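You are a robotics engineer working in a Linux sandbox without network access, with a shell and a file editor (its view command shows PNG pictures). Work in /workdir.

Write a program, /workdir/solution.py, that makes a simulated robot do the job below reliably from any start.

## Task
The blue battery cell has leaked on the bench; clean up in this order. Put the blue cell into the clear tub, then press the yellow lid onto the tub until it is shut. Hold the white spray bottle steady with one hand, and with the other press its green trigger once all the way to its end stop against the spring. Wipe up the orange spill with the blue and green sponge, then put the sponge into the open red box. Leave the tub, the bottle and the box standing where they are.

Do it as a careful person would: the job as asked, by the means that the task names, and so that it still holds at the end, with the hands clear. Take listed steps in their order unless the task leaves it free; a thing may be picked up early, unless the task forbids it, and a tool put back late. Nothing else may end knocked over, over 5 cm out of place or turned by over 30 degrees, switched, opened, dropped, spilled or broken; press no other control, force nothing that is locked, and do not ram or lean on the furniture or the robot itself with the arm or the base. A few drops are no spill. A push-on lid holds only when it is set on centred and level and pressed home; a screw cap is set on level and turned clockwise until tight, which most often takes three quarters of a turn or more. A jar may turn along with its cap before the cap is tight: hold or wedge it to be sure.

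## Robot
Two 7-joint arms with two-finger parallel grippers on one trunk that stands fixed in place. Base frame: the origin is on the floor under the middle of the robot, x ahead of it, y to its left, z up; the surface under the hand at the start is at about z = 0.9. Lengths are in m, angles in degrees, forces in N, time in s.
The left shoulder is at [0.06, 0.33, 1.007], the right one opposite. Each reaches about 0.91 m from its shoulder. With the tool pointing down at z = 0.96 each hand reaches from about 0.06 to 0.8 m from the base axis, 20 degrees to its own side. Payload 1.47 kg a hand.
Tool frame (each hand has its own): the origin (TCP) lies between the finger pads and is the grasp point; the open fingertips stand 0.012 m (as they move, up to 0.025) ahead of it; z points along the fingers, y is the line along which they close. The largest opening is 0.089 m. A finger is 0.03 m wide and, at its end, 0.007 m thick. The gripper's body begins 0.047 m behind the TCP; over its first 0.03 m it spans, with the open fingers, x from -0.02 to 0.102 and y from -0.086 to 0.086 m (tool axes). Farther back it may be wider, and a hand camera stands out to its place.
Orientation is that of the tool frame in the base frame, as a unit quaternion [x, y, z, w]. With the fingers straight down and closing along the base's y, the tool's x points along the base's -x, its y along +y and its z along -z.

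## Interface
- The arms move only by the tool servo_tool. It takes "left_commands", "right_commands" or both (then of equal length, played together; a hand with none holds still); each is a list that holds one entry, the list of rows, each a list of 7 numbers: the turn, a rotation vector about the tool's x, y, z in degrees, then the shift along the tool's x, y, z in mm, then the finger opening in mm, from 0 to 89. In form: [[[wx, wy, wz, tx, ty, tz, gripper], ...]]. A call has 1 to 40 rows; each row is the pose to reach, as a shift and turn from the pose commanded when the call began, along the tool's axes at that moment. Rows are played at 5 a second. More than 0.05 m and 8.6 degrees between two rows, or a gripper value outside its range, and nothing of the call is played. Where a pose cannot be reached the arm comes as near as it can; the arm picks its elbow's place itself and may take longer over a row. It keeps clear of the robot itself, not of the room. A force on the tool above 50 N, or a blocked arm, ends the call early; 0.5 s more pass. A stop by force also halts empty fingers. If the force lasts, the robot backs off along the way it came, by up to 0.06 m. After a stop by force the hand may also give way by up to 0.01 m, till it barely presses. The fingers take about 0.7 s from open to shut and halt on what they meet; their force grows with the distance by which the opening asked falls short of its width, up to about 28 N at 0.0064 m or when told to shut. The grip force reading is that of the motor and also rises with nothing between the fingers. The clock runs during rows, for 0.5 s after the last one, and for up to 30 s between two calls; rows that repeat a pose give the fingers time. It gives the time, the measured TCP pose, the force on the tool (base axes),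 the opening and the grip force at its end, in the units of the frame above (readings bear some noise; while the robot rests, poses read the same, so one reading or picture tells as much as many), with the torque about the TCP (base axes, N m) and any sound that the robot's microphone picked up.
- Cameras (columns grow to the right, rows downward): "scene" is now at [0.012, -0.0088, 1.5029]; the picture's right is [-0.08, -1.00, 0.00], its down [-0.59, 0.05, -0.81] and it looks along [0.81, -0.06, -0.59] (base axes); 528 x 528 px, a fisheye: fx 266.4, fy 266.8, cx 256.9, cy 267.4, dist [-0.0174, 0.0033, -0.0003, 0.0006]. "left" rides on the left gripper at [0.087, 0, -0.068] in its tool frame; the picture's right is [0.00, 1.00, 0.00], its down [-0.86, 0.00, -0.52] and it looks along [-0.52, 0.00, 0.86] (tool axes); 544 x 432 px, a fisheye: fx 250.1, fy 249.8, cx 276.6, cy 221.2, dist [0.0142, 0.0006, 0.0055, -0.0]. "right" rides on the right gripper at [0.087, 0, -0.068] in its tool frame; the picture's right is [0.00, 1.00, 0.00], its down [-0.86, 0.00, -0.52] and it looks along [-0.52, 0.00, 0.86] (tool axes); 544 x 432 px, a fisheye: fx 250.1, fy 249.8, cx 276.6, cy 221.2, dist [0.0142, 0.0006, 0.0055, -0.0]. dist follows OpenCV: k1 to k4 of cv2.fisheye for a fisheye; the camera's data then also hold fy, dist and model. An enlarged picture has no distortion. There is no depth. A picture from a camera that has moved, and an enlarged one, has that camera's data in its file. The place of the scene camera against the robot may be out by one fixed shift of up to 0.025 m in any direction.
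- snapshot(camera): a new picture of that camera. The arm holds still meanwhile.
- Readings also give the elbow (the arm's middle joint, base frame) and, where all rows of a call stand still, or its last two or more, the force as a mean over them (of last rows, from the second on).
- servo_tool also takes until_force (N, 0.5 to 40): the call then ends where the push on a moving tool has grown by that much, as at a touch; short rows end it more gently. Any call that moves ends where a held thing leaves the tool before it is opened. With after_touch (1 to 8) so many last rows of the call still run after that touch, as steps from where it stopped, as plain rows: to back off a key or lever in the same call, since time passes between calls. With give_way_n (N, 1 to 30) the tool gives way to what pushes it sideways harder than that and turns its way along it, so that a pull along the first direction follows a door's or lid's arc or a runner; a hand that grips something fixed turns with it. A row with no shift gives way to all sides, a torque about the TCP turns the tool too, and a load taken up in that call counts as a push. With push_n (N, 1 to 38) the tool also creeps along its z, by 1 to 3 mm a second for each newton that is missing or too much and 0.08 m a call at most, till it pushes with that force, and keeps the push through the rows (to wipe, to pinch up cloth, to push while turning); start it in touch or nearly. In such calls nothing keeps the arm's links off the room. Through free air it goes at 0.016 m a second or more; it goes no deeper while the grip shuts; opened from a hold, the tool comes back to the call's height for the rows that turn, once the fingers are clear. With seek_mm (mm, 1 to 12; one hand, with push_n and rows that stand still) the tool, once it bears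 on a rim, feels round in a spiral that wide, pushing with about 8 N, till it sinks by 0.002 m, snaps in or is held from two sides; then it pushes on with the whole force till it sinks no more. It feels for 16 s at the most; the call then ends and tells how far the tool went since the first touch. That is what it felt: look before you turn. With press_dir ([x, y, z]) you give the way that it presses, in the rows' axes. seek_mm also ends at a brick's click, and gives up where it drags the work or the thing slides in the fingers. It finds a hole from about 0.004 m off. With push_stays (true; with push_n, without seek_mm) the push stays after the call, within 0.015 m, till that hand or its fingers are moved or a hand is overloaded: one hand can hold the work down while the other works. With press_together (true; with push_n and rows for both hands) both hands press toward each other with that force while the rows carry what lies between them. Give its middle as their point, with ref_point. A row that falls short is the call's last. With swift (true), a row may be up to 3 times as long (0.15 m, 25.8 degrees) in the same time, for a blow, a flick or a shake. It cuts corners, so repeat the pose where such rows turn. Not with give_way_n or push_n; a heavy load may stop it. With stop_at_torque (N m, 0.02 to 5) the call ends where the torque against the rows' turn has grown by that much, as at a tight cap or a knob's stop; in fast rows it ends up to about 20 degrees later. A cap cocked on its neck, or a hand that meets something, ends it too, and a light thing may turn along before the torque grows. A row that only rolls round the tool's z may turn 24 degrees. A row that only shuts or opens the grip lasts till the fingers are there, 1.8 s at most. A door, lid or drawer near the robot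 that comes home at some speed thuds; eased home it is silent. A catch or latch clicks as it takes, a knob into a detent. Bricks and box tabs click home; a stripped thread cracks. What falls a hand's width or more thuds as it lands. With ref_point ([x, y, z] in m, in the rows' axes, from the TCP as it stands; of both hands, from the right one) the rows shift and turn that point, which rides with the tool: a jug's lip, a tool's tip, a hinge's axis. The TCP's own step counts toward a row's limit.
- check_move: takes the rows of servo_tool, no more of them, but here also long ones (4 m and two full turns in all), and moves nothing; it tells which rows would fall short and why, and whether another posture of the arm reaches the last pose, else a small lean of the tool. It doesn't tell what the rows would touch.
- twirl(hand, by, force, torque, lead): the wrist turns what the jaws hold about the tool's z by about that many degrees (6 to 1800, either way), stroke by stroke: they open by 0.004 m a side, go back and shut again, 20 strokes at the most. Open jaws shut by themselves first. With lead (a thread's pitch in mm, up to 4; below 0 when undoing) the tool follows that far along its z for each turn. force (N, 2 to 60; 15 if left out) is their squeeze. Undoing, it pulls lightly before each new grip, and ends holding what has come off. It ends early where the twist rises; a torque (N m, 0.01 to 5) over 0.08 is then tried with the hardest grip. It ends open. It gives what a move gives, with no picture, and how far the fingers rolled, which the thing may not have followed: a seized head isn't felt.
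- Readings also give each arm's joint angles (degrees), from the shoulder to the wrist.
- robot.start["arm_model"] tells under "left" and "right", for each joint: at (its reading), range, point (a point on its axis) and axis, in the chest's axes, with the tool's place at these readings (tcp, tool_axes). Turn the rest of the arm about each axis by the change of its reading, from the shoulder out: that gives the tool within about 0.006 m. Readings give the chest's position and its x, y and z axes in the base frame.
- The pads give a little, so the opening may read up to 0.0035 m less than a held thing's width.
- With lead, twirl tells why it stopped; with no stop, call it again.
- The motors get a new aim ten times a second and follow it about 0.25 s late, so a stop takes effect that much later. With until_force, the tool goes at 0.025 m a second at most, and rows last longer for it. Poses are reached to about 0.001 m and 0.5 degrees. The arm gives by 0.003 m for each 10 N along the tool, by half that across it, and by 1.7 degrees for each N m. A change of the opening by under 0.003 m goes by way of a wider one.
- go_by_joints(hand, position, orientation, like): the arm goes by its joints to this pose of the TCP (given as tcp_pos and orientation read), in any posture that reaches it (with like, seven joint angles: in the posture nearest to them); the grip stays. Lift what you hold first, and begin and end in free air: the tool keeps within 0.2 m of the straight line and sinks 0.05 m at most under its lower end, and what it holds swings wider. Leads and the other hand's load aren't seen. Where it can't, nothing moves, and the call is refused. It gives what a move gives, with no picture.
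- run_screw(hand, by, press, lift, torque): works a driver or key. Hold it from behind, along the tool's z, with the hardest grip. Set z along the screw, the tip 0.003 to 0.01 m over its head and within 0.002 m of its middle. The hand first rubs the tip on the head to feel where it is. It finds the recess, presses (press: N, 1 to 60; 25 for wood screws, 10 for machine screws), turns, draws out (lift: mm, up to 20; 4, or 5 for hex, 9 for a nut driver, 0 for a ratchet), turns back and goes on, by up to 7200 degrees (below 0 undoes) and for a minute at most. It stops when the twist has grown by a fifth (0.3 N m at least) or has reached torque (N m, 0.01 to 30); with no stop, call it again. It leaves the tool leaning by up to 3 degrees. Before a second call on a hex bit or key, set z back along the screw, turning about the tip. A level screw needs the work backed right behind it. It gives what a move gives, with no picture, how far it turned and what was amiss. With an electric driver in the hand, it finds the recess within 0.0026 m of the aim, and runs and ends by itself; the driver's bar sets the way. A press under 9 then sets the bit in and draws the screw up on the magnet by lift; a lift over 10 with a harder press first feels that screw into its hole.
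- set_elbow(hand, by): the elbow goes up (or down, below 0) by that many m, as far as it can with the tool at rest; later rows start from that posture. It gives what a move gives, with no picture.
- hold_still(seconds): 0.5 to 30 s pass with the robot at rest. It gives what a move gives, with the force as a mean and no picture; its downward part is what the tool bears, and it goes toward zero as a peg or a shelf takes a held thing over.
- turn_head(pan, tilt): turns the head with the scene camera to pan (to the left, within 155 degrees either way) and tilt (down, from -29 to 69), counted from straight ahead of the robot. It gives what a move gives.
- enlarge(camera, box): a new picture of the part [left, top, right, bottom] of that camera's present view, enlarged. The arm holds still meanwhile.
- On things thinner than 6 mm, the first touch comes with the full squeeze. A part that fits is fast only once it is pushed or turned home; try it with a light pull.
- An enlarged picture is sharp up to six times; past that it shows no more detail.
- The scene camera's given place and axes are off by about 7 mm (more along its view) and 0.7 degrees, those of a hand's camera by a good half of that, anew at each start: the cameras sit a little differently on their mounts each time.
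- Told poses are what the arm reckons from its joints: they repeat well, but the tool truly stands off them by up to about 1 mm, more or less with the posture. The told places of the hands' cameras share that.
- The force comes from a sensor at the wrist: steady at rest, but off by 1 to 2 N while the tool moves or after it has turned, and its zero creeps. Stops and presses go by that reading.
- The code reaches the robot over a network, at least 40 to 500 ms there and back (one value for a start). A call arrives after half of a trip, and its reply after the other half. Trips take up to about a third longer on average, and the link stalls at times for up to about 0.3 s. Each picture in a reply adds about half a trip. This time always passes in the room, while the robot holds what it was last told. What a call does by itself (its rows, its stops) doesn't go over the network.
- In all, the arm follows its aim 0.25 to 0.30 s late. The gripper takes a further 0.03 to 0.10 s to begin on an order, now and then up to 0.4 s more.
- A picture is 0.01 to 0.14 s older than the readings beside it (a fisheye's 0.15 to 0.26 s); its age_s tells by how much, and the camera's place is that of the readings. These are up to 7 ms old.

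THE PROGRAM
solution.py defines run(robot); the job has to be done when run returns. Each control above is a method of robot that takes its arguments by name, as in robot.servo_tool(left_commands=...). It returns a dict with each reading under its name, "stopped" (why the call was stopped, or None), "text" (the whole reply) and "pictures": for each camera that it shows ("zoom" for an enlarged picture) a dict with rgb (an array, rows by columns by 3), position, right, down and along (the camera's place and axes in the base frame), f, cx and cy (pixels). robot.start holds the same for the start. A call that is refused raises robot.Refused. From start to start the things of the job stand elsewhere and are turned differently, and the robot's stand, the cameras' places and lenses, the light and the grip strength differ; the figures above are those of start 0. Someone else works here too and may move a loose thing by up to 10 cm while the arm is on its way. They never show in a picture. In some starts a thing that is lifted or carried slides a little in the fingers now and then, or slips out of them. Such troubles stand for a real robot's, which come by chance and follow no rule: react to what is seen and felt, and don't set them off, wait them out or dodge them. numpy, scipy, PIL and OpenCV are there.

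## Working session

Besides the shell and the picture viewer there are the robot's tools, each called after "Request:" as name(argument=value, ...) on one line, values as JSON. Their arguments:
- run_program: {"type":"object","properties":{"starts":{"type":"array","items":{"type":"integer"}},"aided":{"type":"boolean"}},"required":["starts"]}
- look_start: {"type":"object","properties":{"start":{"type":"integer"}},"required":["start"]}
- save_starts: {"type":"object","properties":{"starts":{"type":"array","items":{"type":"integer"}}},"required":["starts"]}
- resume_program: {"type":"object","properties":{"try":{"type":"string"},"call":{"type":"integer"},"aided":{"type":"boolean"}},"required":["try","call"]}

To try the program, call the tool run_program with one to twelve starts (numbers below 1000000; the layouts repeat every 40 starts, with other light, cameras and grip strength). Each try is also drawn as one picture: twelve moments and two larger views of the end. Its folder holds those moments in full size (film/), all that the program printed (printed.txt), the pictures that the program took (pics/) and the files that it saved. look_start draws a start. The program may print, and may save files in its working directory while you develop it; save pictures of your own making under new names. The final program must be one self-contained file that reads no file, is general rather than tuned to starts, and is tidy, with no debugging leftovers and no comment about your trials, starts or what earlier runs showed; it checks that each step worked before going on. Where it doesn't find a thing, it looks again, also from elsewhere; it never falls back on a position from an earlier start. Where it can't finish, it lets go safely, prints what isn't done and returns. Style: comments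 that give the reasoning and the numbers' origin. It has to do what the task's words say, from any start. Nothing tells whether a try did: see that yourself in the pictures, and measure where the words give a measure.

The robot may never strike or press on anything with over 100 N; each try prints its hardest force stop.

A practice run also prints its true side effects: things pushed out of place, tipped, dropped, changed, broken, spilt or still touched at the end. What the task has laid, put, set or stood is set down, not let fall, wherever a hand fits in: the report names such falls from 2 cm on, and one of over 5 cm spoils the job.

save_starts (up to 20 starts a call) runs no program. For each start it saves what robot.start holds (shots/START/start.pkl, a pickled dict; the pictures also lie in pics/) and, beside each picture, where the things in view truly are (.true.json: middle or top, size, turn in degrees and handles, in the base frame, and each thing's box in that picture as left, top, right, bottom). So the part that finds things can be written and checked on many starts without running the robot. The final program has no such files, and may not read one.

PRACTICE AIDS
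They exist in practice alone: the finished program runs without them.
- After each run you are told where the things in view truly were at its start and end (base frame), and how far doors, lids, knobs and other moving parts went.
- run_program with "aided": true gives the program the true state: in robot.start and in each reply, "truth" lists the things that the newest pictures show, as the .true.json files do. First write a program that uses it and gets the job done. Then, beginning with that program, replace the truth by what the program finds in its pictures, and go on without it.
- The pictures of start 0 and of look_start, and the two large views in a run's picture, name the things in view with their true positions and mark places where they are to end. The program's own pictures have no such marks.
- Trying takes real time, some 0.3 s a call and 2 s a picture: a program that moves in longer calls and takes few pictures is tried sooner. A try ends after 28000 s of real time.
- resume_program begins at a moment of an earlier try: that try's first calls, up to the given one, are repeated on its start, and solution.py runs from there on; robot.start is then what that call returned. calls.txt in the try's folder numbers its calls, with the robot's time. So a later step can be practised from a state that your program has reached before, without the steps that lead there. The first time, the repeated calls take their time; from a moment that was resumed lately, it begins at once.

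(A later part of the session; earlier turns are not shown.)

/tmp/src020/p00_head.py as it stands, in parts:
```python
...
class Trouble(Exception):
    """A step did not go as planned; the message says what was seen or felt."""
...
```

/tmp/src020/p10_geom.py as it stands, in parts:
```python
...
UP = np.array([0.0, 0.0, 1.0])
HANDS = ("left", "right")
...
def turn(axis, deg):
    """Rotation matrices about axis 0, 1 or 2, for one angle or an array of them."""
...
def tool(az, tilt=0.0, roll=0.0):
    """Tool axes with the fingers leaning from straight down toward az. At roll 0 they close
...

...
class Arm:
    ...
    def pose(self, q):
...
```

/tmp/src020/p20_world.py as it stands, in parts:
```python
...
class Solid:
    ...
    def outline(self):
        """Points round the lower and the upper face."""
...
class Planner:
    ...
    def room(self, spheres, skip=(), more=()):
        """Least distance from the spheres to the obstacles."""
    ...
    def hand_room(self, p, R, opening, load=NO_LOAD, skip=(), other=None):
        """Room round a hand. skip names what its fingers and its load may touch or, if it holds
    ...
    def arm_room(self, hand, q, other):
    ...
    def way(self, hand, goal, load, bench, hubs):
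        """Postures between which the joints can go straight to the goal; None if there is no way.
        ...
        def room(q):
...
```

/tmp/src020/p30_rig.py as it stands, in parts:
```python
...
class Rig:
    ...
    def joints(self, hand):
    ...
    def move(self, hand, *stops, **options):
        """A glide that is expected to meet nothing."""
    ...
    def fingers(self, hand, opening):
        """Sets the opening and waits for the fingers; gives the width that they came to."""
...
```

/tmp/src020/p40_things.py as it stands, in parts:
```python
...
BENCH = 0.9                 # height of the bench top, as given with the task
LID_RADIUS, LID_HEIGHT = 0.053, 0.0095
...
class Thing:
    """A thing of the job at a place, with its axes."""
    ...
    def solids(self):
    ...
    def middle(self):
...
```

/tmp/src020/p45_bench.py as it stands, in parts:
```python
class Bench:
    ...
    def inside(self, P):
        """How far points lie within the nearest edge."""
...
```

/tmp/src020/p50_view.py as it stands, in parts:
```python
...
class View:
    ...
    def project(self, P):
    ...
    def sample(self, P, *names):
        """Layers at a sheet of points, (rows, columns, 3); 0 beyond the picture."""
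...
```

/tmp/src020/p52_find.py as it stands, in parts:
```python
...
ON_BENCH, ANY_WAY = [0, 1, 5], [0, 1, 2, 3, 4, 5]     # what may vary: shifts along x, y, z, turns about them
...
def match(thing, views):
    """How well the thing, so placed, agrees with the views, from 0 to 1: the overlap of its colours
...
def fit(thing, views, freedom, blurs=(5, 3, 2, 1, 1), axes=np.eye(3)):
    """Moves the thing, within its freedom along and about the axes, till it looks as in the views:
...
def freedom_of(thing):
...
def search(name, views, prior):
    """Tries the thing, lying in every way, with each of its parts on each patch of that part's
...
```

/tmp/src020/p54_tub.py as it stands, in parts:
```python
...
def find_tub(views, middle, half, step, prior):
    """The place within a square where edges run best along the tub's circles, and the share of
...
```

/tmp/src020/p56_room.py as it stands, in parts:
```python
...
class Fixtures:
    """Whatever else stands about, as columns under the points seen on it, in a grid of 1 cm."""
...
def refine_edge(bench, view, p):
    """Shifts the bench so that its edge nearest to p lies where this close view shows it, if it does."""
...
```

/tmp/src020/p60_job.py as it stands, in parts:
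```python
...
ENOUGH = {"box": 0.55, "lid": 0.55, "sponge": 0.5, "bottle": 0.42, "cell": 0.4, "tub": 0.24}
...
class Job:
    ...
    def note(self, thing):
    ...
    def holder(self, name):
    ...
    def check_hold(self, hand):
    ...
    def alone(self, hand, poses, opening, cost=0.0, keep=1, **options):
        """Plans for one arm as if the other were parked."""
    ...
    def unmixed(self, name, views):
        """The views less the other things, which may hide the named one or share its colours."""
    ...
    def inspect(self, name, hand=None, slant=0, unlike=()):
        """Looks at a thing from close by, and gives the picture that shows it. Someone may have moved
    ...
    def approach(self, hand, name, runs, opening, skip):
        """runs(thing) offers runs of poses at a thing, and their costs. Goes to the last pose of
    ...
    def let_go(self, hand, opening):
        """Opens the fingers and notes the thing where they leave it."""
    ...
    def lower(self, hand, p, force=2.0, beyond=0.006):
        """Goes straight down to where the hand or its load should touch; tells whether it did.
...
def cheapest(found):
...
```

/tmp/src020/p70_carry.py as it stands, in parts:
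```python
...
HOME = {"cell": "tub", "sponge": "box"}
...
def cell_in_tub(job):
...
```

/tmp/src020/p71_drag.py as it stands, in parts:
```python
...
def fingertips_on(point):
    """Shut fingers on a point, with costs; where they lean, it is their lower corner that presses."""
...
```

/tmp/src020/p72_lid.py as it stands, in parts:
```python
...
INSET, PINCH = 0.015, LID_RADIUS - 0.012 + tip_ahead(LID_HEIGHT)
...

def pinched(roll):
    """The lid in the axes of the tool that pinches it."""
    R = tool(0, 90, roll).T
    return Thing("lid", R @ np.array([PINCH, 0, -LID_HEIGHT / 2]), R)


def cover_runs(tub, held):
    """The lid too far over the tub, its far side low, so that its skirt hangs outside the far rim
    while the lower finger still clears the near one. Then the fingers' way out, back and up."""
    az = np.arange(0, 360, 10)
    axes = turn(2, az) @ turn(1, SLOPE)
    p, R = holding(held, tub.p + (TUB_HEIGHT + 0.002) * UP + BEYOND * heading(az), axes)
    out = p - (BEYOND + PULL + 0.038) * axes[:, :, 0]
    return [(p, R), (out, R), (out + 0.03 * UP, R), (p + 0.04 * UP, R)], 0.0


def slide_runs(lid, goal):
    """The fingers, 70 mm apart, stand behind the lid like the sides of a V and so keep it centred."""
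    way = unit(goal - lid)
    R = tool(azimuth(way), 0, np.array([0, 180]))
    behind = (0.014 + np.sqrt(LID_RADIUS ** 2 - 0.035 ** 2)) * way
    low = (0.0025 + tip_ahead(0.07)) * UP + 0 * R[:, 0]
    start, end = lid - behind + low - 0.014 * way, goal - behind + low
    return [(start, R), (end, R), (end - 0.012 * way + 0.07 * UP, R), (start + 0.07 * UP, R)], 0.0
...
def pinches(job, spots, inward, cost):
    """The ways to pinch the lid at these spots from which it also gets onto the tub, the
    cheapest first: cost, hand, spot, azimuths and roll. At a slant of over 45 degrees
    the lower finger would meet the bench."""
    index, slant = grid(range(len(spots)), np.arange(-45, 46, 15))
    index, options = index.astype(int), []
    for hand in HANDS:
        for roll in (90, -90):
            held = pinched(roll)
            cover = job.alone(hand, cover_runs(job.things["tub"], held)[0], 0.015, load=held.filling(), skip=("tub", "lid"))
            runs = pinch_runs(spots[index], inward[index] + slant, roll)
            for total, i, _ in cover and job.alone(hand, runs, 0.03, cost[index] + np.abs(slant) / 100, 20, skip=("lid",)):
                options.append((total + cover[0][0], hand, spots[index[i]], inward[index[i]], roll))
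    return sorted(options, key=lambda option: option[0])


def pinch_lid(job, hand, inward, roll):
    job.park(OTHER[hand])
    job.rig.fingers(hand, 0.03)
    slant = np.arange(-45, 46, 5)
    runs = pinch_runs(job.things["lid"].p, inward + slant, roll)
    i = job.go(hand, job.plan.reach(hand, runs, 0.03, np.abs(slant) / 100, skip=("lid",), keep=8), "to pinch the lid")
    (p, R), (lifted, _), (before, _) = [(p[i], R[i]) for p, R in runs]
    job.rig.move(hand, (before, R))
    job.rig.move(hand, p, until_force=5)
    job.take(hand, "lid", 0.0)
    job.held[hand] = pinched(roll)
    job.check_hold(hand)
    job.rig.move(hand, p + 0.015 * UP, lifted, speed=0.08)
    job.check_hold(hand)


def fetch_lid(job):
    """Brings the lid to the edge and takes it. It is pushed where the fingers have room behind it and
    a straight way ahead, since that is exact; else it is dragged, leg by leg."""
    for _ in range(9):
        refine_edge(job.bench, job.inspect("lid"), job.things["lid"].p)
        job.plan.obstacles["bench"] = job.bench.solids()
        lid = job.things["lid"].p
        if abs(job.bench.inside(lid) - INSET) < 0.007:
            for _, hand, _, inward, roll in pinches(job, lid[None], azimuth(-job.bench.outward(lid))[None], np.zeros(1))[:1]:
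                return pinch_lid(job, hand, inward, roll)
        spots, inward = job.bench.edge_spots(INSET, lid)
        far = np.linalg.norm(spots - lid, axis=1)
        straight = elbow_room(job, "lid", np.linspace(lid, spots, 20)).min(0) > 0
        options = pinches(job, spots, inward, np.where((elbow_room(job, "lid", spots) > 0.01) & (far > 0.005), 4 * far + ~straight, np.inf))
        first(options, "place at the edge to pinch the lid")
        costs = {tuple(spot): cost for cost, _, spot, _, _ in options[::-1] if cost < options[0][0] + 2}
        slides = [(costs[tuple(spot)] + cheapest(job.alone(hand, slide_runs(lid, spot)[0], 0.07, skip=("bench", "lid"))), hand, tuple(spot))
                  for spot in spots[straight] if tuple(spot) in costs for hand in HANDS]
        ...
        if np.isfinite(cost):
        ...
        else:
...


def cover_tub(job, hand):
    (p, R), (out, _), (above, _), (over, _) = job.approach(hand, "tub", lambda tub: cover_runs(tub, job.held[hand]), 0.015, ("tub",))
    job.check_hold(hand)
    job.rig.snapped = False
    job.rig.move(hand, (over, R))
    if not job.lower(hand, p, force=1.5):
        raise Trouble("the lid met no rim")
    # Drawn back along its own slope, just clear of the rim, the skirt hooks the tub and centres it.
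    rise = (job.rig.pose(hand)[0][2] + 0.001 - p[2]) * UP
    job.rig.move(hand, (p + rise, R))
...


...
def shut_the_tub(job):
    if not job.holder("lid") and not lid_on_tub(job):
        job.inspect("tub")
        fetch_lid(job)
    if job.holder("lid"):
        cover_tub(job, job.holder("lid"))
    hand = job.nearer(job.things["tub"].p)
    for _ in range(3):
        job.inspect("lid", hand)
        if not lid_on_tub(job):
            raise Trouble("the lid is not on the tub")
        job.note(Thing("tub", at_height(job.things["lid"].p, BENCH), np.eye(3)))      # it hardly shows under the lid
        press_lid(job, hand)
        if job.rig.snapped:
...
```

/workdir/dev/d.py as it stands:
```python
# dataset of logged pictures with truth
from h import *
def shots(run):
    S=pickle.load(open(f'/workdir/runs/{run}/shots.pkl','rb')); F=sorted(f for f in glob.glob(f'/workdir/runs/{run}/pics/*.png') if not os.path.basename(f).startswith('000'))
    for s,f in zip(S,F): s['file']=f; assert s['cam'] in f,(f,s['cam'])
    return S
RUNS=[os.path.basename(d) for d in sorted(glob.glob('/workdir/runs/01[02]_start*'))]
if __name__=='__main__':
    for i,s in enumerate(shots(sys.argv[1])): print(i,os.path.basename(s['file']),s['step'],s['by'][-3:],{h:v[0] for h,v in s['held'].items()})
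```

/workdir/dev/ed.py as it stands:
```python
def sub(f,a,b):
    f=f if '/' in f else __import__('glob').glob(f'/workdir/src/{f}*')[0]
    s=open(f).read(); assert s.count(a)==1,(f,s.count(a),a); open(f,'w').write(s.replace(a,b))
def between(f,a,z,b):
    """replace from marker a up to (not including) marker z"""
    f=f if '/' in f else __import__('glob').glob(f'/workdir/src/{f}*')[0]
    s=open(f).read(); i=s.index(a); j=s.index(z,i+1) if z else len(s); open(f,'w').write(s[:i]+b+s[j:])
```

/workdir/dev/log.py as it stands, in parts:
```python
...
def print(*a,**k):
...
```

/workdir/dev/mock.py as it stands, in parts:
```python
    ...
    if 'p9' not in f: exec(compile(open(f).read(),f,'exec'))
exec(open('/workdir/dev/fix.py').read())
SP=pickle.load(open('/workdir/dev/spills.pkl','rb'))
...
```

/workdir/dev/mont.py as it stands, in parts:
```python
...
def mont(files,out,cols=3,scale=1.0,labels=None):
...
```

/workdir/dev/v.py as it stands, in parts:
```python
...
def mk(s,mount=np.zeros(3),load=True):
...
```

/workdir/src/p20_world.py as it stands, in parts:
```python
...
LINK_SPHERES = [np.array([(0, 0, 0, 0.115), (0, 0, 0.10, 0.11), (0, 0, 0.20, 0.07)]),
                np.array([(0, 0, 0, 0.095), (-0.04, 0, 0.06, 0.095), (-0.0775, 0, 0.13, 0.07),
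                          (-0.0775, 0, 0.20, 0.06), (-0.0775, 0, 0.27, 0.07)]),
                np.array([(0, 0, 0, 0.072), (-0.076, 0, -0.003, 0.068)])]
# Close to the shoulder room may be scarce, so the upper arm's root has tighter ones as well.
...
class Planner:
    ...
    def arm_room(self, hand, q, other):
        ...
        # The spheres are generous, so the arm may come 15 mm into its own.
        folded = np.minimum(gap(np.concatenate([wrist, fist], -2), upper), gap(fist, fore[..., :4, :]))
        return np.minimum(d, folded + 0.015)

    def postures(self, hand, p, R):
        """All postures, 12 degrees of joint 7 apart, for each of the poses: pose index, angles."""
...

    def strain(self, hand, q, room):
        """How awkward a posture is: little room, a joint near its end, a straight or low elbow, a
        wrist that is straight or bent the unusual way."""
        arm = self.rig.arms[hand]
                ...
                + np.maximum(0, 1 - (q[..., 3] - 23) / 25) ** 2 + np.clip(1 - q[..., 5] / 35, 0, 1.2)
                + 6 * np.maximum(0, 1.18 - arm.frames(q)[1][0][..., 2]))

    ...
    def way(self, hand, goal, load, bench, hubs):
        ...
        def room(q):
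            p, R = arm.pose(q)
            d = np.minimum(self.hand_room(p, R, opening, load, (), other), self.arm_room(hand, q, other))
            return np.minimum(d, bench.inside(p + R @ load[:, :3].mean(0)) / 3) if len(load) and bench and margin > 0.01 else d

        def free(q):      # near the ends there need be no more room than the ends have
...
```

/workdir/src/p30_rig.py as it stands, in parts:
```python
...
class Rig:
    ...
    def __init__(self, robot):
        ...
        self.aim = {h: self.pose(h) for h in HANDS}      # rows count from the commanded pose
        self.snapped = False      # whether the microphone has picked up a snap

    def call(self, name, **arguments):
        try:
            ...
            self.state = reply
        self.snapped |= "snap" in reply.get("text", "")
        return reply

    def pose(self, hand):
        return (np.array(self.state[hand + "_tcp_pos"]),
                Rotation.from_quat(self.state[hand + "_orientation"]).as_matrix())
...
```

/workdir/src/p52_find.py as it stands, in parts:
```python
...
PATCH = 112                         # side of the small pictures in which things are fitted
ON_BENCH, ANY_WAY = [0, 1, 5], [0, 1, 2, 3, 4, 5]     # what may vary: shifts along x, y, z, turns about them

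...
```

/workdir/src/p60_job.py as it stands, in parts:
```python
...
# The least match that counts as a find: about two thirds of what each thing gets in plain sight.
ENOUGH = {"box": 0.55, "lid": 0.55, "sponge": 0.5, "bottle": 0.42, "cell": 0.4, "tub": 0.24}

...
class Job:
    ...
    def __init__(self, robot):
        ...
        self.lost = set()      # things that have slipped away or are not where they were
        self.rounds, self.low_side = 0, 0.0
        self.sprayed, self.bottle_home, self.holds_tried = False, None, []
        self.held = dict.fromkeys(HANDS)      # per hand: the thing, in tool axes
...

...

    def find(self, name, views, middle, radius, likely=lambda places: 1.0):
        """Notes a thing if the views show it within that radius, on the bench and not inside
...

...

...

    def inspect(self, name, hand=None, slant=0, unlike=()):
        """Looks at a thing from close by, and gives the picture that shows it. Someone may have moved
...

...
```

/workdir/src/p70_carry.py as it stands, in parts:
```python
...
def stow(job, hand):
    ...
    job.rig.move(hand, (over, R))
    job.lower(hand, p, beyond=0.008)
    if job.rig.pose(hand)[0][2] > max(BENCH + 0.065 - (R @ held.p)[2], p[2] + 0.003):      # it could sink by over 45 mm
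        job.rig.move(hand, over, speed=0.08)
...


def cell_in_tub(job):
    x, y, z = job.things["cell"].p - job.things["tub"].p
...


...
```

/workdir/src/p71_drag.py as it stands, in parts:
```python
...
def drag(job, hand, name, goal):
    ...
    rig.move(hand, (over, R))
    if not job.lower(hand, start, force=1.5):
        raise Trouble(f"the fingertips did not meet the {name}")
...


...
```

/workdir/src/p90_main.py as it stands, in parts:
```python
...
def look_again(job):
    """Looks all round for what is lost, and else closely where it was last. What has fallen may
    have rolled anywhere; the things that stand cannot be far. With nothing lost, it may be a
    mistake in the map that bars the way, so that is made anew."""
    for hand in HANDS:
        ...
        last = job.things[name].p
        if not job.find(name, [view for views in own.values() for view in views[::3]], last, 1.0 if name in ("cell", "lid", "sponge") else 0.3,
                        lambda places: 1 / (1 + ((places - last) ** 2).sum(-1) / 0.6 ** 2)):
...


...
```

```bash
cd /workdir && cat > /tmp/e1.py <<'EOF'
import sys; sys.path.insert(0,'/workdir/dev')
from ed import *
between('p70',"    job.lower(hand, p, beyond=0.008)\n","def cell_in_tub",'''    job.lower(hand, p, beyond=0.008 if held.name == "cell" else 0.003)
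    if job.rig.pose(hand)[0][2] > max(BENCH + 0.065 - (R @ held.p)[2], p[2] + 0.003):      # it could sink by over 45 mm
        job.rig.move(hand, over, speed=0.08)
        raise Trouble(f"the {held.name} does not go down into the {HOME[held.name]}")
    job.let_go(hand, release)
    job.rig.move(hand, over, speed=0.08)


''')
sub('p20','''                np.array([(0, 0, 0, 0.095), (-0.04, 0, 0.06, 0.095), (-0.0775, 0, 0.13, 0.07),
                          (-0.0775, 0, 0.20, 0.06), (-0.0775, 0, 0.27, 0.07)]),
                np.array([(0, 0, 0, 0.072), (-0.076, 0, -0.003, 0.068)])]''',
'''                np.array([(0, -0.005, 0, 0.082), (0, 0.072, 0, 0.072), (-0.04, 0.08, 0.065, 0.06), (-0.0775, 0.05, 0.115, 0.072),
                          (-0.0775, 0, 0.13, 0.07), (-0.0775, 0, 0.20, 0.064), (-0.0775, 0, 0.27, 0.07)]),
                np.array([(0, 0, 0, 0.072), (0, 0.055, 0, 0.066), (-0.076, 0, -0.003, 0.068)])]''')
sub('p20',"fore[..., :4, :]","fore[..., :-1, :]")
sub('p30','''        self.snapped = False      # whether the microphone has picked up a snap
''','''        self.snapped = False      # whether the microphone has picked up a snap
        self.snags = {h: [] for h in HANDS}      # postures in which an arm was blocked
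''')
sub('p30','''        self.snapped |= "snap" in reply.get("text", "")
''','''        self.snapped |= "snap" in reply.get("text", "")
        for hand in HANDS:
            if f"({hand} hand): the arm was blocked" in (reply.get("stopped") or ""):
                self.snags[hand].append(self.joints(hand))
''')
sub('p20','''    def postures(self, hand, p, R):''','''    def snagged(self, hand, q):
        """Counts the times that this arm has met something unseen in much the same posture:
        fully with its elbow and wrist in the same places, not at all with one of them 12 cm off."""
        frames = self.rig.arms[hand].frames
        return sum(np.maximum(0, 1 - np.max([np.linalg.norm(frames(q)[k][0] - frames(snag)[k][0], axis=-1) for k in (1, 2)], 0) / 0.12)
                   for snag in self.rig.snags[hand])

    def postures(self, hand, p, R):''')
sub('p20','''wrist that is straight or bent the unusual way."""''','''wrist that is straight or bent the unusual way, a snag."""''')
sub('p20','''+ 6 * np.maximum(0, 1.18 - arm.frames(q)[1][0][..., 2]))''','''+ 6 * np.maximum(0, 1.18 - arm.frames(q)[1][0][..., 2]) + 2 * self.snagged(hand, q))''')
sub('p20','''            d = np.minimum(self.hand_room(p, R, opening, load, (), other), self.arm_room(hand, q, other))
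''','''            d = np.minimum(self.hand_room(p, R, opening, load, (), other), self.arm_room(hand, q, other))
            d = np.minimum(d, np.where(self.snagged(hand, q) > 0.4, 0.009, 1))      # only the last resort leads past a snag
''')
sub('p71','''job.lower(hand, start, force=1.5):''','''job.lower(hand, start, force=1.5, beyond=0.014):      # the sponge gives by 10 mm before that''')
between('p60','''    def find(self, name, views''','''    def inspect(''','''    def seek(self, name, views, middle, radius, likely=lambda places: 1.0):
        """A thing as the views show it within that radius, on the bench and not inside anything else; or None."""
        def prior(places):
            free = np.linalg.norm((places - middle)[..., :2], axis=-1) < radius
            if self.bench:
                probes = np.concatenate([places + 0.012 * UP, 0 * places[..., :1]], -1)[..., None, :]
                free &= (self.bench.inside(places) > -0.01) & (self.plan.room(probes, ("bench", "fixtures", "cell", name)) > 0.004)
            return free * likely(places)

        views = self.unmixed(name, views)
        if name != "tub":
            thing, quality = search(name, views, prior)
        elif radius < 0.2:
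            thing, quality = find_tub(views, middle, radius, 0.001, prior)
        else:      # from afar its faint edges show only two thirds as well
            thing, quality = find_tub(views, middle, radius, 0.003, prior)
            quality *= 1.5
        return thing if quality > ENOUGH[name] else None

    def find(self, name, *where):
        """Notes a thing if it is found, and takes it out of the fixtures; tells whether it was found."""
        thing = self.seek(name, *where)
        if thing:
            self.note(thing)
            self.plan.obstacles["fixtures"] = [Fixtures(old.points, [thing]) for old in self.plan.obstacles.get("fixtures", ())]
        return bool(thing)

    def spot(self, name, view):
        """Whether a close view shows a thing within 2 cm of where it was; if so, its place is corrected."""
        before, views = self.things[name], self.unmixed(name, [view])
        if name == "tub":
            thing = self.seek(name, [view], before.p, 0.125)
        else:
            thing = fit(before, views, freedom_of(before))
            thing = thing if match(thing, views) > ENOUGH[name] else None
        if not thing or np.linalg.norm(thing.p - before.p) > 0.02:
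            return False
        if name in ("box", "bottle"):      # one view leaves their places open, so the last three count, if they agree
            thing.views, joint = views, fit(thing, views + before.views[:2], ON_BENCH)
            if match(joint, views) > 0.8 * match(thing, views):
                thing, joint.views = joint, views + before.views[:2]
        self.note(thing)
        return True

''')
sub('p60','"tub": 0.24}','"tub": 0.22}')
sub('p90','''    """Looks all round for what is lost, and else closely where it was last. What has fallen may
    have rolled anywhere; the things that stand cannot be far. With nothing lost, it may be a
    mistake in the map that bars the way, so that is made anew."""''','''    """Looks all round for what is lost, and else closely where it was last. With nothing lost,
    it may be a mistake in the map that bars the way, so that is made anew."""''')
sub('p90','''last, 1.0 if name in ("cell", "lid", "sponge") else 0.3,''','''last, 1.0,''')
sub('p52','''ON_BENCH, ANY_WAY = [0, 1, 5], [0, 1, 2, 3, 4, 5]     # what may vary: shifts along x, y, z, turns about them''',
'''ON_BENCH = [0, 1, 5]                # what may vary, of the shifts along x, y, z and the turns about them''')
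EOF
python3 /tmp/e1.py
grep -n 'bottle' runs/019_start12/log.txt | cut -c1-150 | head -30
```

```text
47:   note bottle [ 0.397 -0.127  0.9  ] 111 up [0. 0. 1.] err [ 1.  2. -0.] 1
48:   find bottle [0, 9, 3, 6] 1.0 True q 0.67
190:   note bottle [ 0.3976 -0.1259  0.9   ] 109 up [0. 0. 1.] err [ 2.  3. -0.] -1
191:   spot bottle 23 True q 0.69
200:   note bottle [ 0.4064 -0.121   0.9   ] 128 up [0. 0. 1.] err [11.  8. -0.] 18
201:   spot bottle 24 True q 0.63
206:   spot bottle 25 False q 0.00
211:   note bottle [ 0.4029 -0.1254  0.9   ] 122 up [0. 0. 1.] err [ 7.  4. -0.] 12
212:   spot bottle 26 True q 0.55
216:   note bottle [ 0.4087 -0.1244  0.9   ] 128 up [0. 0. 1.] err [13.  5. -0.] 18
217:   spot bottle 27 True q 0.12
220:move:541 < hold_bottle:1984 < spray:2062 < persist:2313 
226:   note bottle [ 0.3972 -0.1316  0.9   ] 113 up [0. 0. 1.] err [ 2. -2. -0.] 3
227:   spot bottle 28 True q 0.71
232:   note bottle [ 0.3955 -0.1286  0.9   ] 110 up [0. 0. 1.] err [-0.  1. -0.] 0
233:   spot bottle 29 True q 0.68
240:   spot bottle 30 False q 0.14
244:   note bottle [ 0.3972 -0.1287  0.9   ] 113 up [0. 0. 1.] err [ 2.  0. -0.] 3
245:   spot bottle 31 True q 0.68
250:   note bottle [ 0.3961 -0.1281  0.9   ] 111 up [0. 0. 1.] err [ 1.  1. -0.] 1
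251:   spot bottle 32 True q 0.20
262:      moved spray bottle trigger [0.381, -0.09, 1.125] -> [0.382, -0.091, 1.125] tilt None yaw None 0.8
264:      moved spray bottle trigger [0.382, -0.091, 1.125] -> [0.383, -0.094, 1.125] tilt None yaw None 5.6
266:      moved spray bottle trigger [0.383, -0.094, 1.125] -> [0.384, -0.095, 1.125] tilt None yaw None 10.2
268:      moved spray bottle trigger [0.384, -0.095, 1.125] -> [0.385, -0.097, 1.125] tilt None yaw None 15.4
270:      moved spray bottle trigger [0.385, -0.097, 1.125] -> [0.385, -0.098, 1.125] tilt None yaw None 18.2
272:      moved spray bottle trigger [0.385, -0.098, 1.125] -> [0.386, -0.099, 1.125] tilt None yaw None 20.0
276:      moved spray bottle [0.397, -0.127, 1.035] -> [0.395, -0.124, 1.035] tilt 0 yaw -69.0 
277:      moved spray bottle trigger [0.387, -0.099, 1.125] -> [0.382, -0.09, 1.125] tilt None yaw None -0.0
```

```bash
cd /workdir/dev && export OMP_NUM_THREADS=1 OPENBLAS_NUM_THREADS=1 && cat mont.py && cat > t30.py <<'EOF'
from v import *
ims=[]
for r in sorted(glob.glob('/workdir/runs/01[4589]_start*')):
    r=os.path.basename(r)
    try: S=shots(r)
    except Exception as e: continue
    for i,s in enumerate(S):
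        if s['held'].get(s['cam'],[0])[0]=='lid': print(r,i,s['by'][-3:],s['state'][s['cam']+'_grip_width'],end=' | ')
    print()
EOF
python3 t30.py | cut -c1-220
```

```text
import sys,cv2,numpy as np
def mont(files,out,cols=3,scale=1.0,labels=None):
    ims=[cv2.imread(f) if isinstance(f,str) else f for f in files]
    ims=[cv2.resize(i,None,fx=scale,fy=scale,interpolation=cv2.INTER_AREA if scale<1 else cv2.INTER_CUBIC) for i in ims]
    h=max(i.shape[0] for i in ims);w=max(i.shape[1] for i in ims)
    rows=(len(ims)+cols-1)//cols
    M=np.zeros((rows*h,cols*w,3),np.uint8)
    for k,i in enumerate(ims):
        r,c=divmod(k,cols);M[r*h:r*h+i.shape[0],c*w:c*w+i.shape[1]]=i
        l=labels[k] if labels else (files[k][-28:] if isinstance(files[k],str) else str(k))
        cv2.putText(M,l,(c*w+3,r*h+14),0,0.45,(0,0,0),3);cv2.putText(M,l,(c*w+3,r*h+14),0,0.45,(0,255,255),1)
    cv2.imwrite(out,M)
if __name__=='__main__':
    mont(sys.argv[4:],sys.argv[1],int(sys.argv[2]),float(sys.argv[3]))
014_start1 20 ['shut_the_tub', 'cover_tub', 'approach'] 0.0095 | 
014_start10 44 ['shut_the_tub', 'cover_tub', 'approach'] 0.0096 | 
014_start2 20 ['shut_the_tub', 'cover_tub', 'approach'] 0.0096 | 
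014_start3 20 ['shut_the_tub', 'cover_tub', 'approach'] 0.0092 | 
014_start4 20 ['shut_the_tub', 'cover_tub', 'approach'] 0.0095 | 
014_start5 20 ['shut_the_tub', 'cover_tub', 'approach'] 0.0092 | 
014_start7 20 ['shut_the_tub', 'cover_tub', 'approach'] 0.0096 | 
014_start9 20 ['shut_the_tub', 'cover_tub', 'approach'] 0.0096 | 
015_start1 20 ['shut_the_tub', 'cover_tub', 'approach'] 0.0095 | 
015_start10 20 ['shut_the_tub', 'cover_tub', 'approach'] 0.0096 | 
015_start17 20 ['shut_the_tub', 'cover_tub', 'approach'] 0.0097 | 
015_start25 27 ['look_round', 'near_lookout', 'scan'] 0.0097 | 015_start25 28 ['look_round', 'near_lookout', 'scan'] 0.0097 | 015_start25 29 ['look_round', 'near_lookout', 'scan'] 0.0097 | 015_start25 33 ['look_round', '
015_start3 20 ['shut_the_tub', 'cover_tub', 'approach'] 0.0097 | 
015_start36 34 ['shut_the_tub', 'cover_tub', 'approach'] 0.0096 | 
015_start4 20 ['shut_the_tub', 'cover_tub', 'approach'] 0.0095 | 
015_start5 20 ['shut_the_tub', 'cover_tub', 'approach'] 0.0092 | 
018_start0 54 ['shut_the_tub', 'cover_tub', 'approach'] 0.0097 | 
018_start10 20 ['shut_the_tub', 'cover_tub', 'approach'] 0.0096 | 
018_start20 32 ['shut_the_tub', 'cover_tub', 'approach'] 0.0096 | 
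018_start21 31 ['shut_the_tub', 'cover_tub', 'approach'] 0.0096 | 
018_start28 20 ['shut_the_tub', 'cover_tub', 'approach'] 0.0097 | 
018_start29 20 ['shut_the_tub', 'cover_tub', 'approach'] 0.0096 | 

018_start35 20 ['shut_the_tub', 'cover_tub', 'approach'] 0.0092 | 
018_start37 35 ['shut_the_tub', 'cover_tub', 'approach'] 0.0092 | 
018_start6 20 ['shut_the_tub', 'cover_tub', 'approach'] 0.0095 | 
018_start7 20 ['shut_the_tub', 'cover_tub', 'approach'] 0.0096 | 
018_start8 20 ['shut_the_tub', 'cover_tub', 'approach'] 0.0096 | 
019_start0 29 ['shut_the_tub', 'cover_tub', 'approach'] 0.0094 | 

019_start12 20 ['shut_the_tub', 'cover_tub', 'approach'] 0.0095 | 

019_start16 47 ['shut_the_tub', 'cover_tub', 'approach'] 0.0093 | 


019_start21 42 ['shut_the_tub', 'cover_tub', 'approach'] 0.0096 | 

019_start29 23 ['shut_the_tub', 'cover_tub', 'approach'] 0.0096 | 
019_start31 20 ['shut_the_tub', 'cover_tub', 'approach'] 0.0095 | 
```

```bash
cd /workdir/dev && export OMP_NUM_THREADS=1 OPENBLAS_NUM_THREADS=1 && cat > t31.py <<'EOF'
from v import *
ims=[];L=[]
for r,i in (('019_start21',42),('019_start31',20),('019_start12',20),('018_start29',20),('018_start0',54),('019_start16',47)):
    s=shots(r)[i]; v=mk(s,s['mount'],load=False); im=v.rgb[...,::-1].copy()
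    p,R=v.tool; n,a,B=s['held'][s['cam']]; lid=Thing('lid',p+R@a,R@B)
    for q in v.project(lid.solids()[0].outline()): cv2.circle(im,tuple(q.round().astype(int)),1,(255,0,0),-1)
    ims.append(im); L.append(f'{r} {i}')
mont(ims,'/tmp/m.png',3,0.9,L)
EOF
python3 t31.py
```

```text
(no output)
```

View /tmp/m.png

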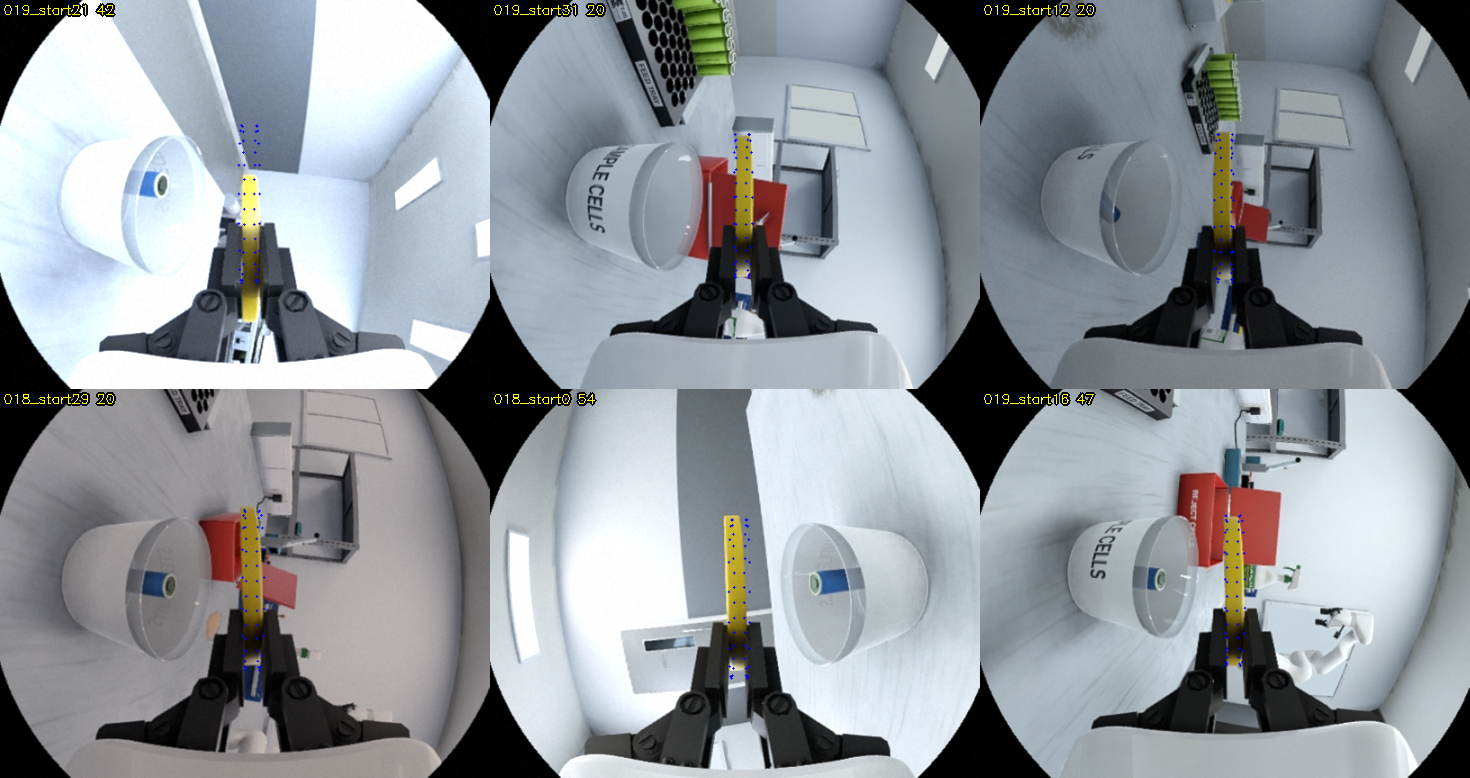

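```bash
cd /workdir/dev && export OMP_NUM_THREADS=1 OPENBLAS_NUM_THREADS=1 && cat > t32.py <<'EOF'
from v import *
ims=[];L=[]
for r in sorted(glob.glob('/workdir/runs/01[4589]_start*')):
    r=os.path.basename(r)
    try: S=shots(r)
    except Exception as e: continue
    for i,s in enumerate(S):
        if s['held'].get(s['cam'],[0])[0]=='lid' and s['by'][-1]=='approach':
            v=mk(s,s['mount'],load=False); p,R=v.tool; cam=R.T@(v.p-p)
            th=np.arange(-10,80,0.1); ys=np.arange(-0.012,0.0121,0.0005)
            P=np.stack(np.broadcast_arrays(cam[0]-0.15*np.sin(np.radians(th))[:,None],ys[None],cam[2]+0.15*np.cos(np.radians(th))[:,None]),-1)
            y,=v.sample(p+P@R.T,'yellow')
            on=th[y.sum(1)>4]; a,b=on.min(),on.max()
            d=LID_RADIUS/np.sin(np.radians(b-a)/2); m=np.radians(a+b)/2
            c=np.array([cam[0]-d*np.sin(m),0,cam[2]+d*np.cos(m)])
            T=s['truth'].get('tub lid'); t=R.T@(np.array(T['centre'])-p)
            print(r,i,f'{a:.1f} {b:.1f}',(1000*c).round(1),'true',(1000*t).round(1))
            w=v.project(p+P@R.T).astype(np.float32); ims.append(cv2.remap(v.rgb[...,::-1],w,None,cv2.INTER_LINEAR)); L.append(r[2:3]+r[9:])
            break
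mont(ims,'/tmp/m.png',len(ims),0.9,L)
EOF
python3 t32.py
```

```text
014_start1 20 14.6 51.9 [-0.6  0.  69.6] true [-0.4 -1.6 67.5]
014_start10 44 12.0 53.2 [-0.1  0.  68.6] true [ 1.8  0.9 66.3]
014_start2 20 -10.0 50.1 [50.4  0.  26.2] true [ 0.9 -1.3 67.1]
014_start3 20 -6.2 51.9 [44.4  0.  32.8] true [ 0.8  1.  64.2]
014_start4 20 12.1 50.5 [ 2.   0.  67.3] true [ 1.7 -0.6 65.9]
014_start5 20 -10.0 51.9 [56.   0.  22.8] true [-1.8 -1.8 65.2]
014_start7 20 12.4 68.1 [10.6  0.  17.3] true [ 0.9  0.9 65.2]
014_start9 20 14.4 69.5 [10.   0.  23.5] true [ 0.  -1.2 67.8]
015_start1 20 14.8 52.0 [-0.7  0.  70. ] true [-0.5 -0.8 68.2]
015_start10 20 12.0 53.6 [ 1.4  0.  66.5] true [ 2.3  1.8 65.2]
015_start17 20 12.5 51.2 [-0.4  0.  70.9] true [ 0.9  7.5 67.7]
015_start25 36 14.8 53.5 [-0.9  0.  65.9] true [ 0.3 -1.9 65.1]
015_start3 20 9.8 52.2 [10.8  0.  57.8] true [-1.6 -0.1 66.2]
015_start36 34 13.8 52.2 [ 0.3  0.  68. ] true [ 1.3  2.2 66. ]
015_start4 20 12.2 50.7 [ 1.6  0.  67.1] true [ 1.9 -0.6 65.9]
015_start5 20 -10.0 52.0 [55.7  0.  22.8] true [-1.5 -3.1 64.6]
018_start0 54 12.5 51.9 [ 1.5  0.  71.9] true [ 2.4 -3.4 69.6]
018_start10 20 12.3 53.6 [-0.2  0.  67.7] true [ 0.5 -0.  65.1]
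018_start20 32 14.3 51.9 [-1.7  0.  69.2] true [ 1.2 -0.1 67.7]
018_start21 31 12.0 51.0 [ 0.1  0.  70.9] true [ 0.7  0.7 66.5]
018_start28 20 13.8 52.1 [ 1.   0.  69.4] true [ 0.1  1.4 67.6]
018_start29 20 10.4 50.3 [ 1.4  0.  69.9] true [ 1.6 -2.9 67. ]
018_start35 20 13.3 51.0 [-1.3  0.  69.7] true [-0.9 -0.6 65.3]
018_start37 35 13.6 52.9 [-0.2  0.  65.6] true [-0.3 -1.8 63.5]
018_start6 20 13.5 49.4 [ 3.1  0.  71.5] true [ 3.4  0.6 68.5]
018_start7 20 11.8 67.7 [11.6  0.  17.4] true [ 1.9  0.5 65.6]
018_start8 20 11.8 64.7 [ 8.9  0.  26.6] true [ 1.5 -0.1 65.7]
019_start0 29 4.7 53.8 [23.3  0.  50.4] true [ 1.8  2.  65. ]
019_start12 20 13.7 65.2 [12.4  0.  22.5] true [ 1.9 -0.3 64. ]
019_start16 47 13.0 51.0 [-1.9  0.  66.7] true [-0.8 -1.3 65. ]
019_start21 42 24.8 62.3 [-31.    0.   54.8] true [-31.6  -1.1  53.5]
019_start29 23 10.5 50.7 [ 1.2  0.  68.3] true [ 1.5 -2.3 66.4]
019_start31 20 14.7 50.6 [-1.4  0.  68.4] true [ 1.4 -0.4 65.9]
```

View /tmp/m.png

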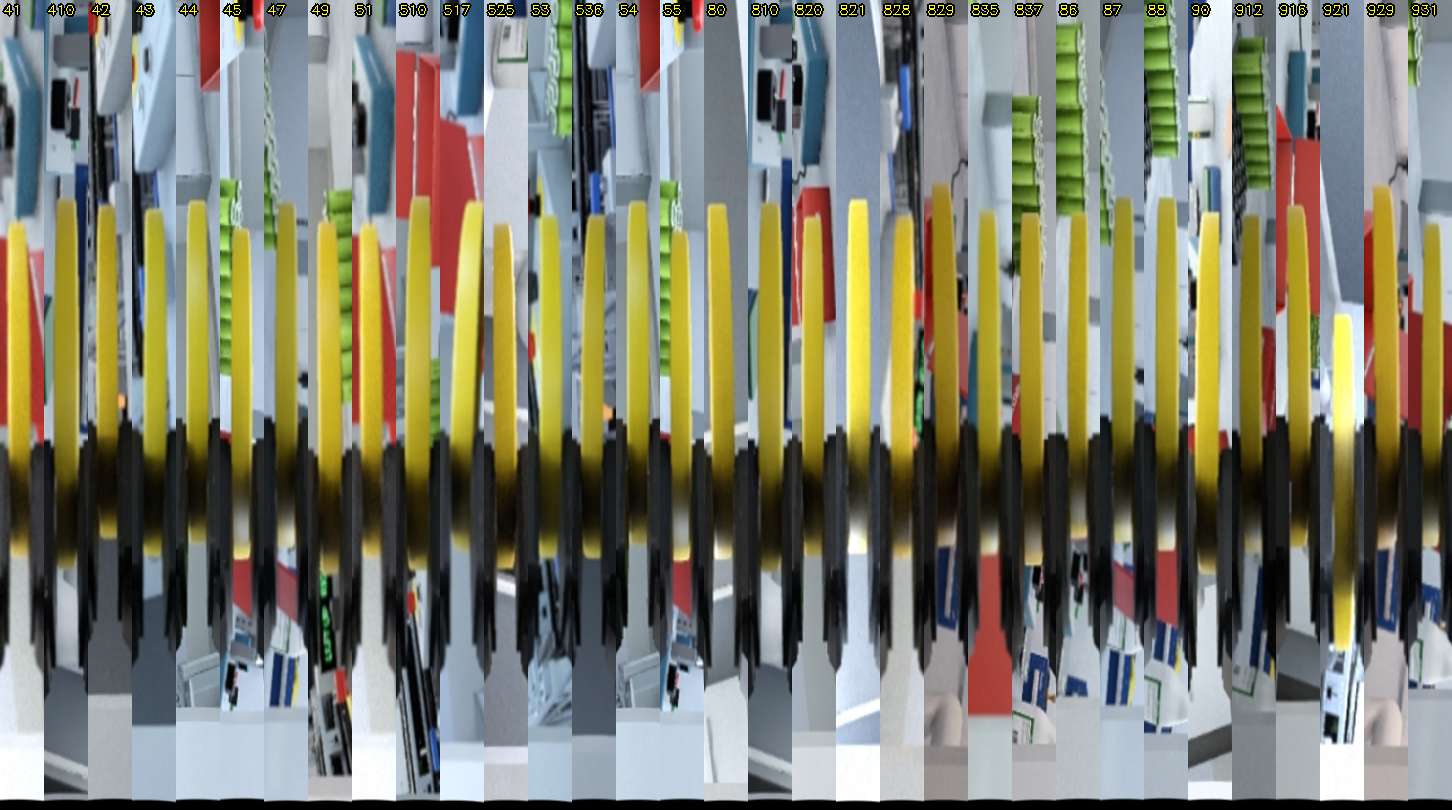

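```bash
cd /workdir && cat > /tmp/e2.py <<'EOF'
import sys; sys.path.insert(0,'/workdir/dev')
from ed import *
sub('p70','''    job.inspect("tub")
    for _ in range(3):
        if not job.holder("cell"):
            if cell_in_tub(job):
''','''    for _ in range(3):
        if not job.holder("cell"):
            if not cell_in_tub(job):
                job.inspect("tub")
            if cell_in_tub(job):
''')
sub('p72','''def pinched(roll):
    """The lid in the axes of the tool that pinches it."""
    R = tool(0, 90, roll).T
    return Thing("lid", R @ np.array([PINCH, 0, -LID_HEIGHT / 2]), R)
''','''def pinched(roll):
    """The lid, right way up, in the axes of the tool that pinches it."""
    R = tool(0, 90, roll).T
    return Thing("lid", R @ np.array([PINCH, 0, -LID_HEIGHT / 2]), R)


def lid_has_turned(job, hand):
    """The lid may swing about the pinch. The hand's camera sees it edge on, as a strip, and the
    strip's far end tells the angle, to about 6 degrees. Notes a greater turn, and tells of it."""
    view, held, pivot = job.view(hand, ()), job.held[hand], (PINCH - LID_RADIUS + 0.006) * UP
    (p, R), bearings = view.tool, np.arange(-15, 70, 0.2)
    camera = (view.p - p) @ R
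    fan = camera * (1, 0, 1) + 0.15 * turn(1, -bearings)[:, None, :, 2] + np.arange(-0.012, 0.0121, 0.001)[:, None] * (0, 1, 0)
    strips, count = ndimage.label(view.sample(p + fan @ R.T, "yellow")[0].sum(1) > 4)
    turns = turn(1, np.arange(-70, 71))
    toward = pivot + turns @ (held.p - pivot) - camera
    ends = np.degrees(np.arctan2(-toward[:, 0], toward[:, 2]) - np.arcsin(LID_RADIUS / np.hypot(toward[:, 0], toward[:, 2])))
    best = count and np.abs(ends - bearings[strips == np.bincount(strips[strips > 0]).argmax()][0]).argmin()
    if not count or abs(best - 70) < 9:
        return False
    job.held[hand] = Thing("lid", pivot + turns[best] @ (held.p - pivot), turns[best] @ held.R)
    return True
''')
sub('p72','held = pinched(roll)\n            cover','held = pinched(roll * job.lid_up)\n            cover')
sub('p72','''    job.held[hand] = pinched(roll)
''','''    job.held[hand], job.lid_up = pinched(roll * job.lid_up), None      # should it fall, it may land either way up
''')
sub('p72','''    for _ in range(9):
        refine_edge(job.bench, job.inspect("lid"), job.things["lid"].p)
        job.plan.obstacles["bench"] = job.bench.solids()
''','''    for _ in range(9):
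        refine_edge(job.bench, job.inspect("lid"), job.things["lid"].p)
        job.plan.obstacles["bench"] = job.bench.solids()
        job.lid_up = job.lid_up or feel_lid(job)
''')
sub('p72','''def fetch_lid(job):''','''def touch_runs(lid):
    p, R, lean = fingertips_on(lid.p + LID_HEIGHT * UP)
    return [(p, R), (p + 0.06 * UP, R)], lean / 30


def touch_lid(job, skip):
    """Sets shut fingers lightly on the lid's middle. Gives the hand, where its top should be, and the place above."""
    poses, cost = touch_runs(job.things["lid"])
    hand = min(HANDS, key=lambda h: cheapest(job.alone(h, poses, 0.0, cost, skip=skip)))
    job.rig.fingers(hand, 0.0)
    (p, R), (over, _) = job.approach(hand, "lid", touch_runs, 0.0, skip)
    job.rig.move(hand, (over, R))
    job.lower(hand, p, force=1.5, beyond=0.012)
    return hand, p, over


def feel_lid(job):
    """1 if the lid lies right way up, -1 if it lies on its top: its middle is then 7 mm lower."""
    hand, p, over = touch_lid(job, ("lid", "bench"))
    sunk = p[2] - job.rig.pose(hand)[0][2]
    job.rig.move(hand, over)
    return -1 if sunk > 0.0045 else 1


def fetch_lid(job):''')
between('p72','def cover_tub','    job.rig.snapped = False','''def cover_tub(job, hand):
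    for _ in range(3):
        (p, R), (out, _), (above, _), (over, _) = job.approach(hand, "tub", lambda tub: cover_runs(tub, job.held[hand]), 0.015, ("tub",))
        job.check_hold(hand)
        if not lid_has_turned(job, hand):
            break
    else:
        raise Trouble("the lid keeps turning in the fingers")
''')
sub('p60','''        self.rounds, self.low_side = 0, 0.0
''','''        self.rounds, self.low_side, self.lid_up = 0, 0.0, 1
''')
EOF
python3 /tmp/e2.py; sed -n '/^def press_runs/,/^def nudge_lid/p' src/p72_lid.py; grep -B3 -A8 -i 'heard' runs/019_start31/log.txt | cut -c1-200 | head -40; grep -n -A3 'drag\|servo' runs/019_start21/log.txt | grep -i 'changed' | cut -c1-130 | head -20
```

```text
def press_runs(lid):
    p, R, lean = fingertips_on(at_height(lid.p, BENCH + SHUT_HEIGHT))
    return [(p, R), (p + 0.06 * UP, R)], lean / 30


def press_lid(job, hand):
    """The lid snaps home at about 13 N. A stretched arm gives by a millimetre for each newton."""
    job.rig.fingers(hand, 0.0)
    (p, R), (over, _) = job.approach(hand, "lid", press_runs, 0.0, ("lid", "tub"))
    job.rig.move(hand, (over, R))
    job.lower(hand, p + 0.004 * UP, beyond=0.01)
    job.rig.glide(hand, p - 0.025 * UP, speed=0.008, until_force=22)
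    job.rig.move(hand, over, speed=0.06)


def nudge_lid(job):
   spot lid 22 True q 0.98
123 servo l 230.1 [0.7392, 0.2959, 1.0729] F [-0.3, 0.1, 0.9] w 0.0 22.7  
124 servo l 232.7 [0.7389, 0.2968, 1.0325] F [0.2, -0.4, -0.1] w 0.0 23.0  
125 servo l 235.0 [0.7391, 0.2966, 1.0166] F [-0.6, -0.1, -0.2] w 0.0 22.6  stopped in row 9 (left hand): the force on the tool changed by as much as was asked; the commanded pose now lies on the  hea
      moved tub lid [0.735, 0.299, 0.985] -> [0.735, 0.299, 0.982] tilt 0 yaw -106.0 
126 servo l 238.8 [0.7406, 0.2973, 1.0149] F [-0.1, 0.2, 2.5] w 0.0 22.1  stopped in row 16 (left hand): the force on the tool changed by as much as was asked; the commanded pose now lies on the
      moved battery cell [0.738, 0.307, 0.913] -> [0.74, 0.307, 0.913] tilt 90 yaw 101.0 
127 servo l 240.5 [0.7393, 0.2952, 1.0726] F [0.4, 0.3, 0.0] w 0.0 22.5  
== spray cpu 68
128 servo l 244.2 [0.4058, 0.4247, 1.2768] F [0.9, -0.2, -0.1] w 0.0 22.9  
129 go_by l 245.6 [0.4048, 0.4266, 1.2749] F [0.8, 0.3, -0.4] w 0.0 22.9 0.0 
130 servo l 248.5 [0.1609, 0.499, 1.3201] F [0.6, 0.5, -0.5] w 0.0 22.6  
--
155 servo l 300.9 [0.59, -0.2976, 1.1095] F [-1.3, -3.0, -0.5] w 0.0 22.4  
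156 servo l 302.2 [0.5914, -0.2951, 1.1089] F [-2.7, -2.7, -0.8] w 0.0 22.7  
157 servo l 303.5 [0.5929, -0.2931, 1.1086] F [-3.1, -3.6, -1.2] w 0.0 22.6  
158 servo l 304.7 [0.5941, -0.2911, 1.1083] F [-3.9, -4.6, -1.3] w 0.0 22.7   heard: click
159 servo l 306.0 [0.5959, -0.2887, 1.1083] F [-4.4, -5.9, -1.8] w 0.0 22.9  
160 servo l 307.3 [0.5962, -0.2878, 1.1083] F [-5.1, -5.7, -2.0] w 0.0 22.0  
161 servo l 308.6 [0.5969, -0.2872, 1.1082] F [-6.8, -6.4, -1.3] w 0.0 22.7  
162 servo l 309.9 [0.5968, -0.2863, 1.1085] F [-6.7, -7.7, -1.3] w 0.0 23.0  
163 servo l 311.1 [0.5963, -0.2865, 1.1085] F [-8.2, -8.9, -1.2] w 0.0 22.8  
164 servo l 312.4 [0.5964, -0.2861, 1.1085] F [-9.0, -9.7, -0.9] w 0.0 22.1  
165 servo l 314.3 [0.571, -0.3218, 1.1102] F [1.7, 1.8, -0.7] w 0.0 22.3  
      moved spray bottle [0.639, -0.252, 1.035] -> [0.64, -0.254, 1.035] tilt 0 yaw 50.0 
114:89 servo r 170.7 [0.8441, -0.259, 0.9385] F [-0.2, 0.0, 0.5] w 0.0 22.0  stopped in row 9 (right hand): the force on the tool 
132:103 servo r 193.6 [0.6865, -0.2046, 0.9377] F [-0.2, -0.1, 0.6] w 0.0 22.2  stopped in row 8 (right hand): the force on the to
381:324 servo r 635.8 [0.7793, -0.4074, 1.0082] F [-0.2, 0.2, 0.7] w 0.0096 28.1  stopped in row 6 (right hand): the force on the 
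```

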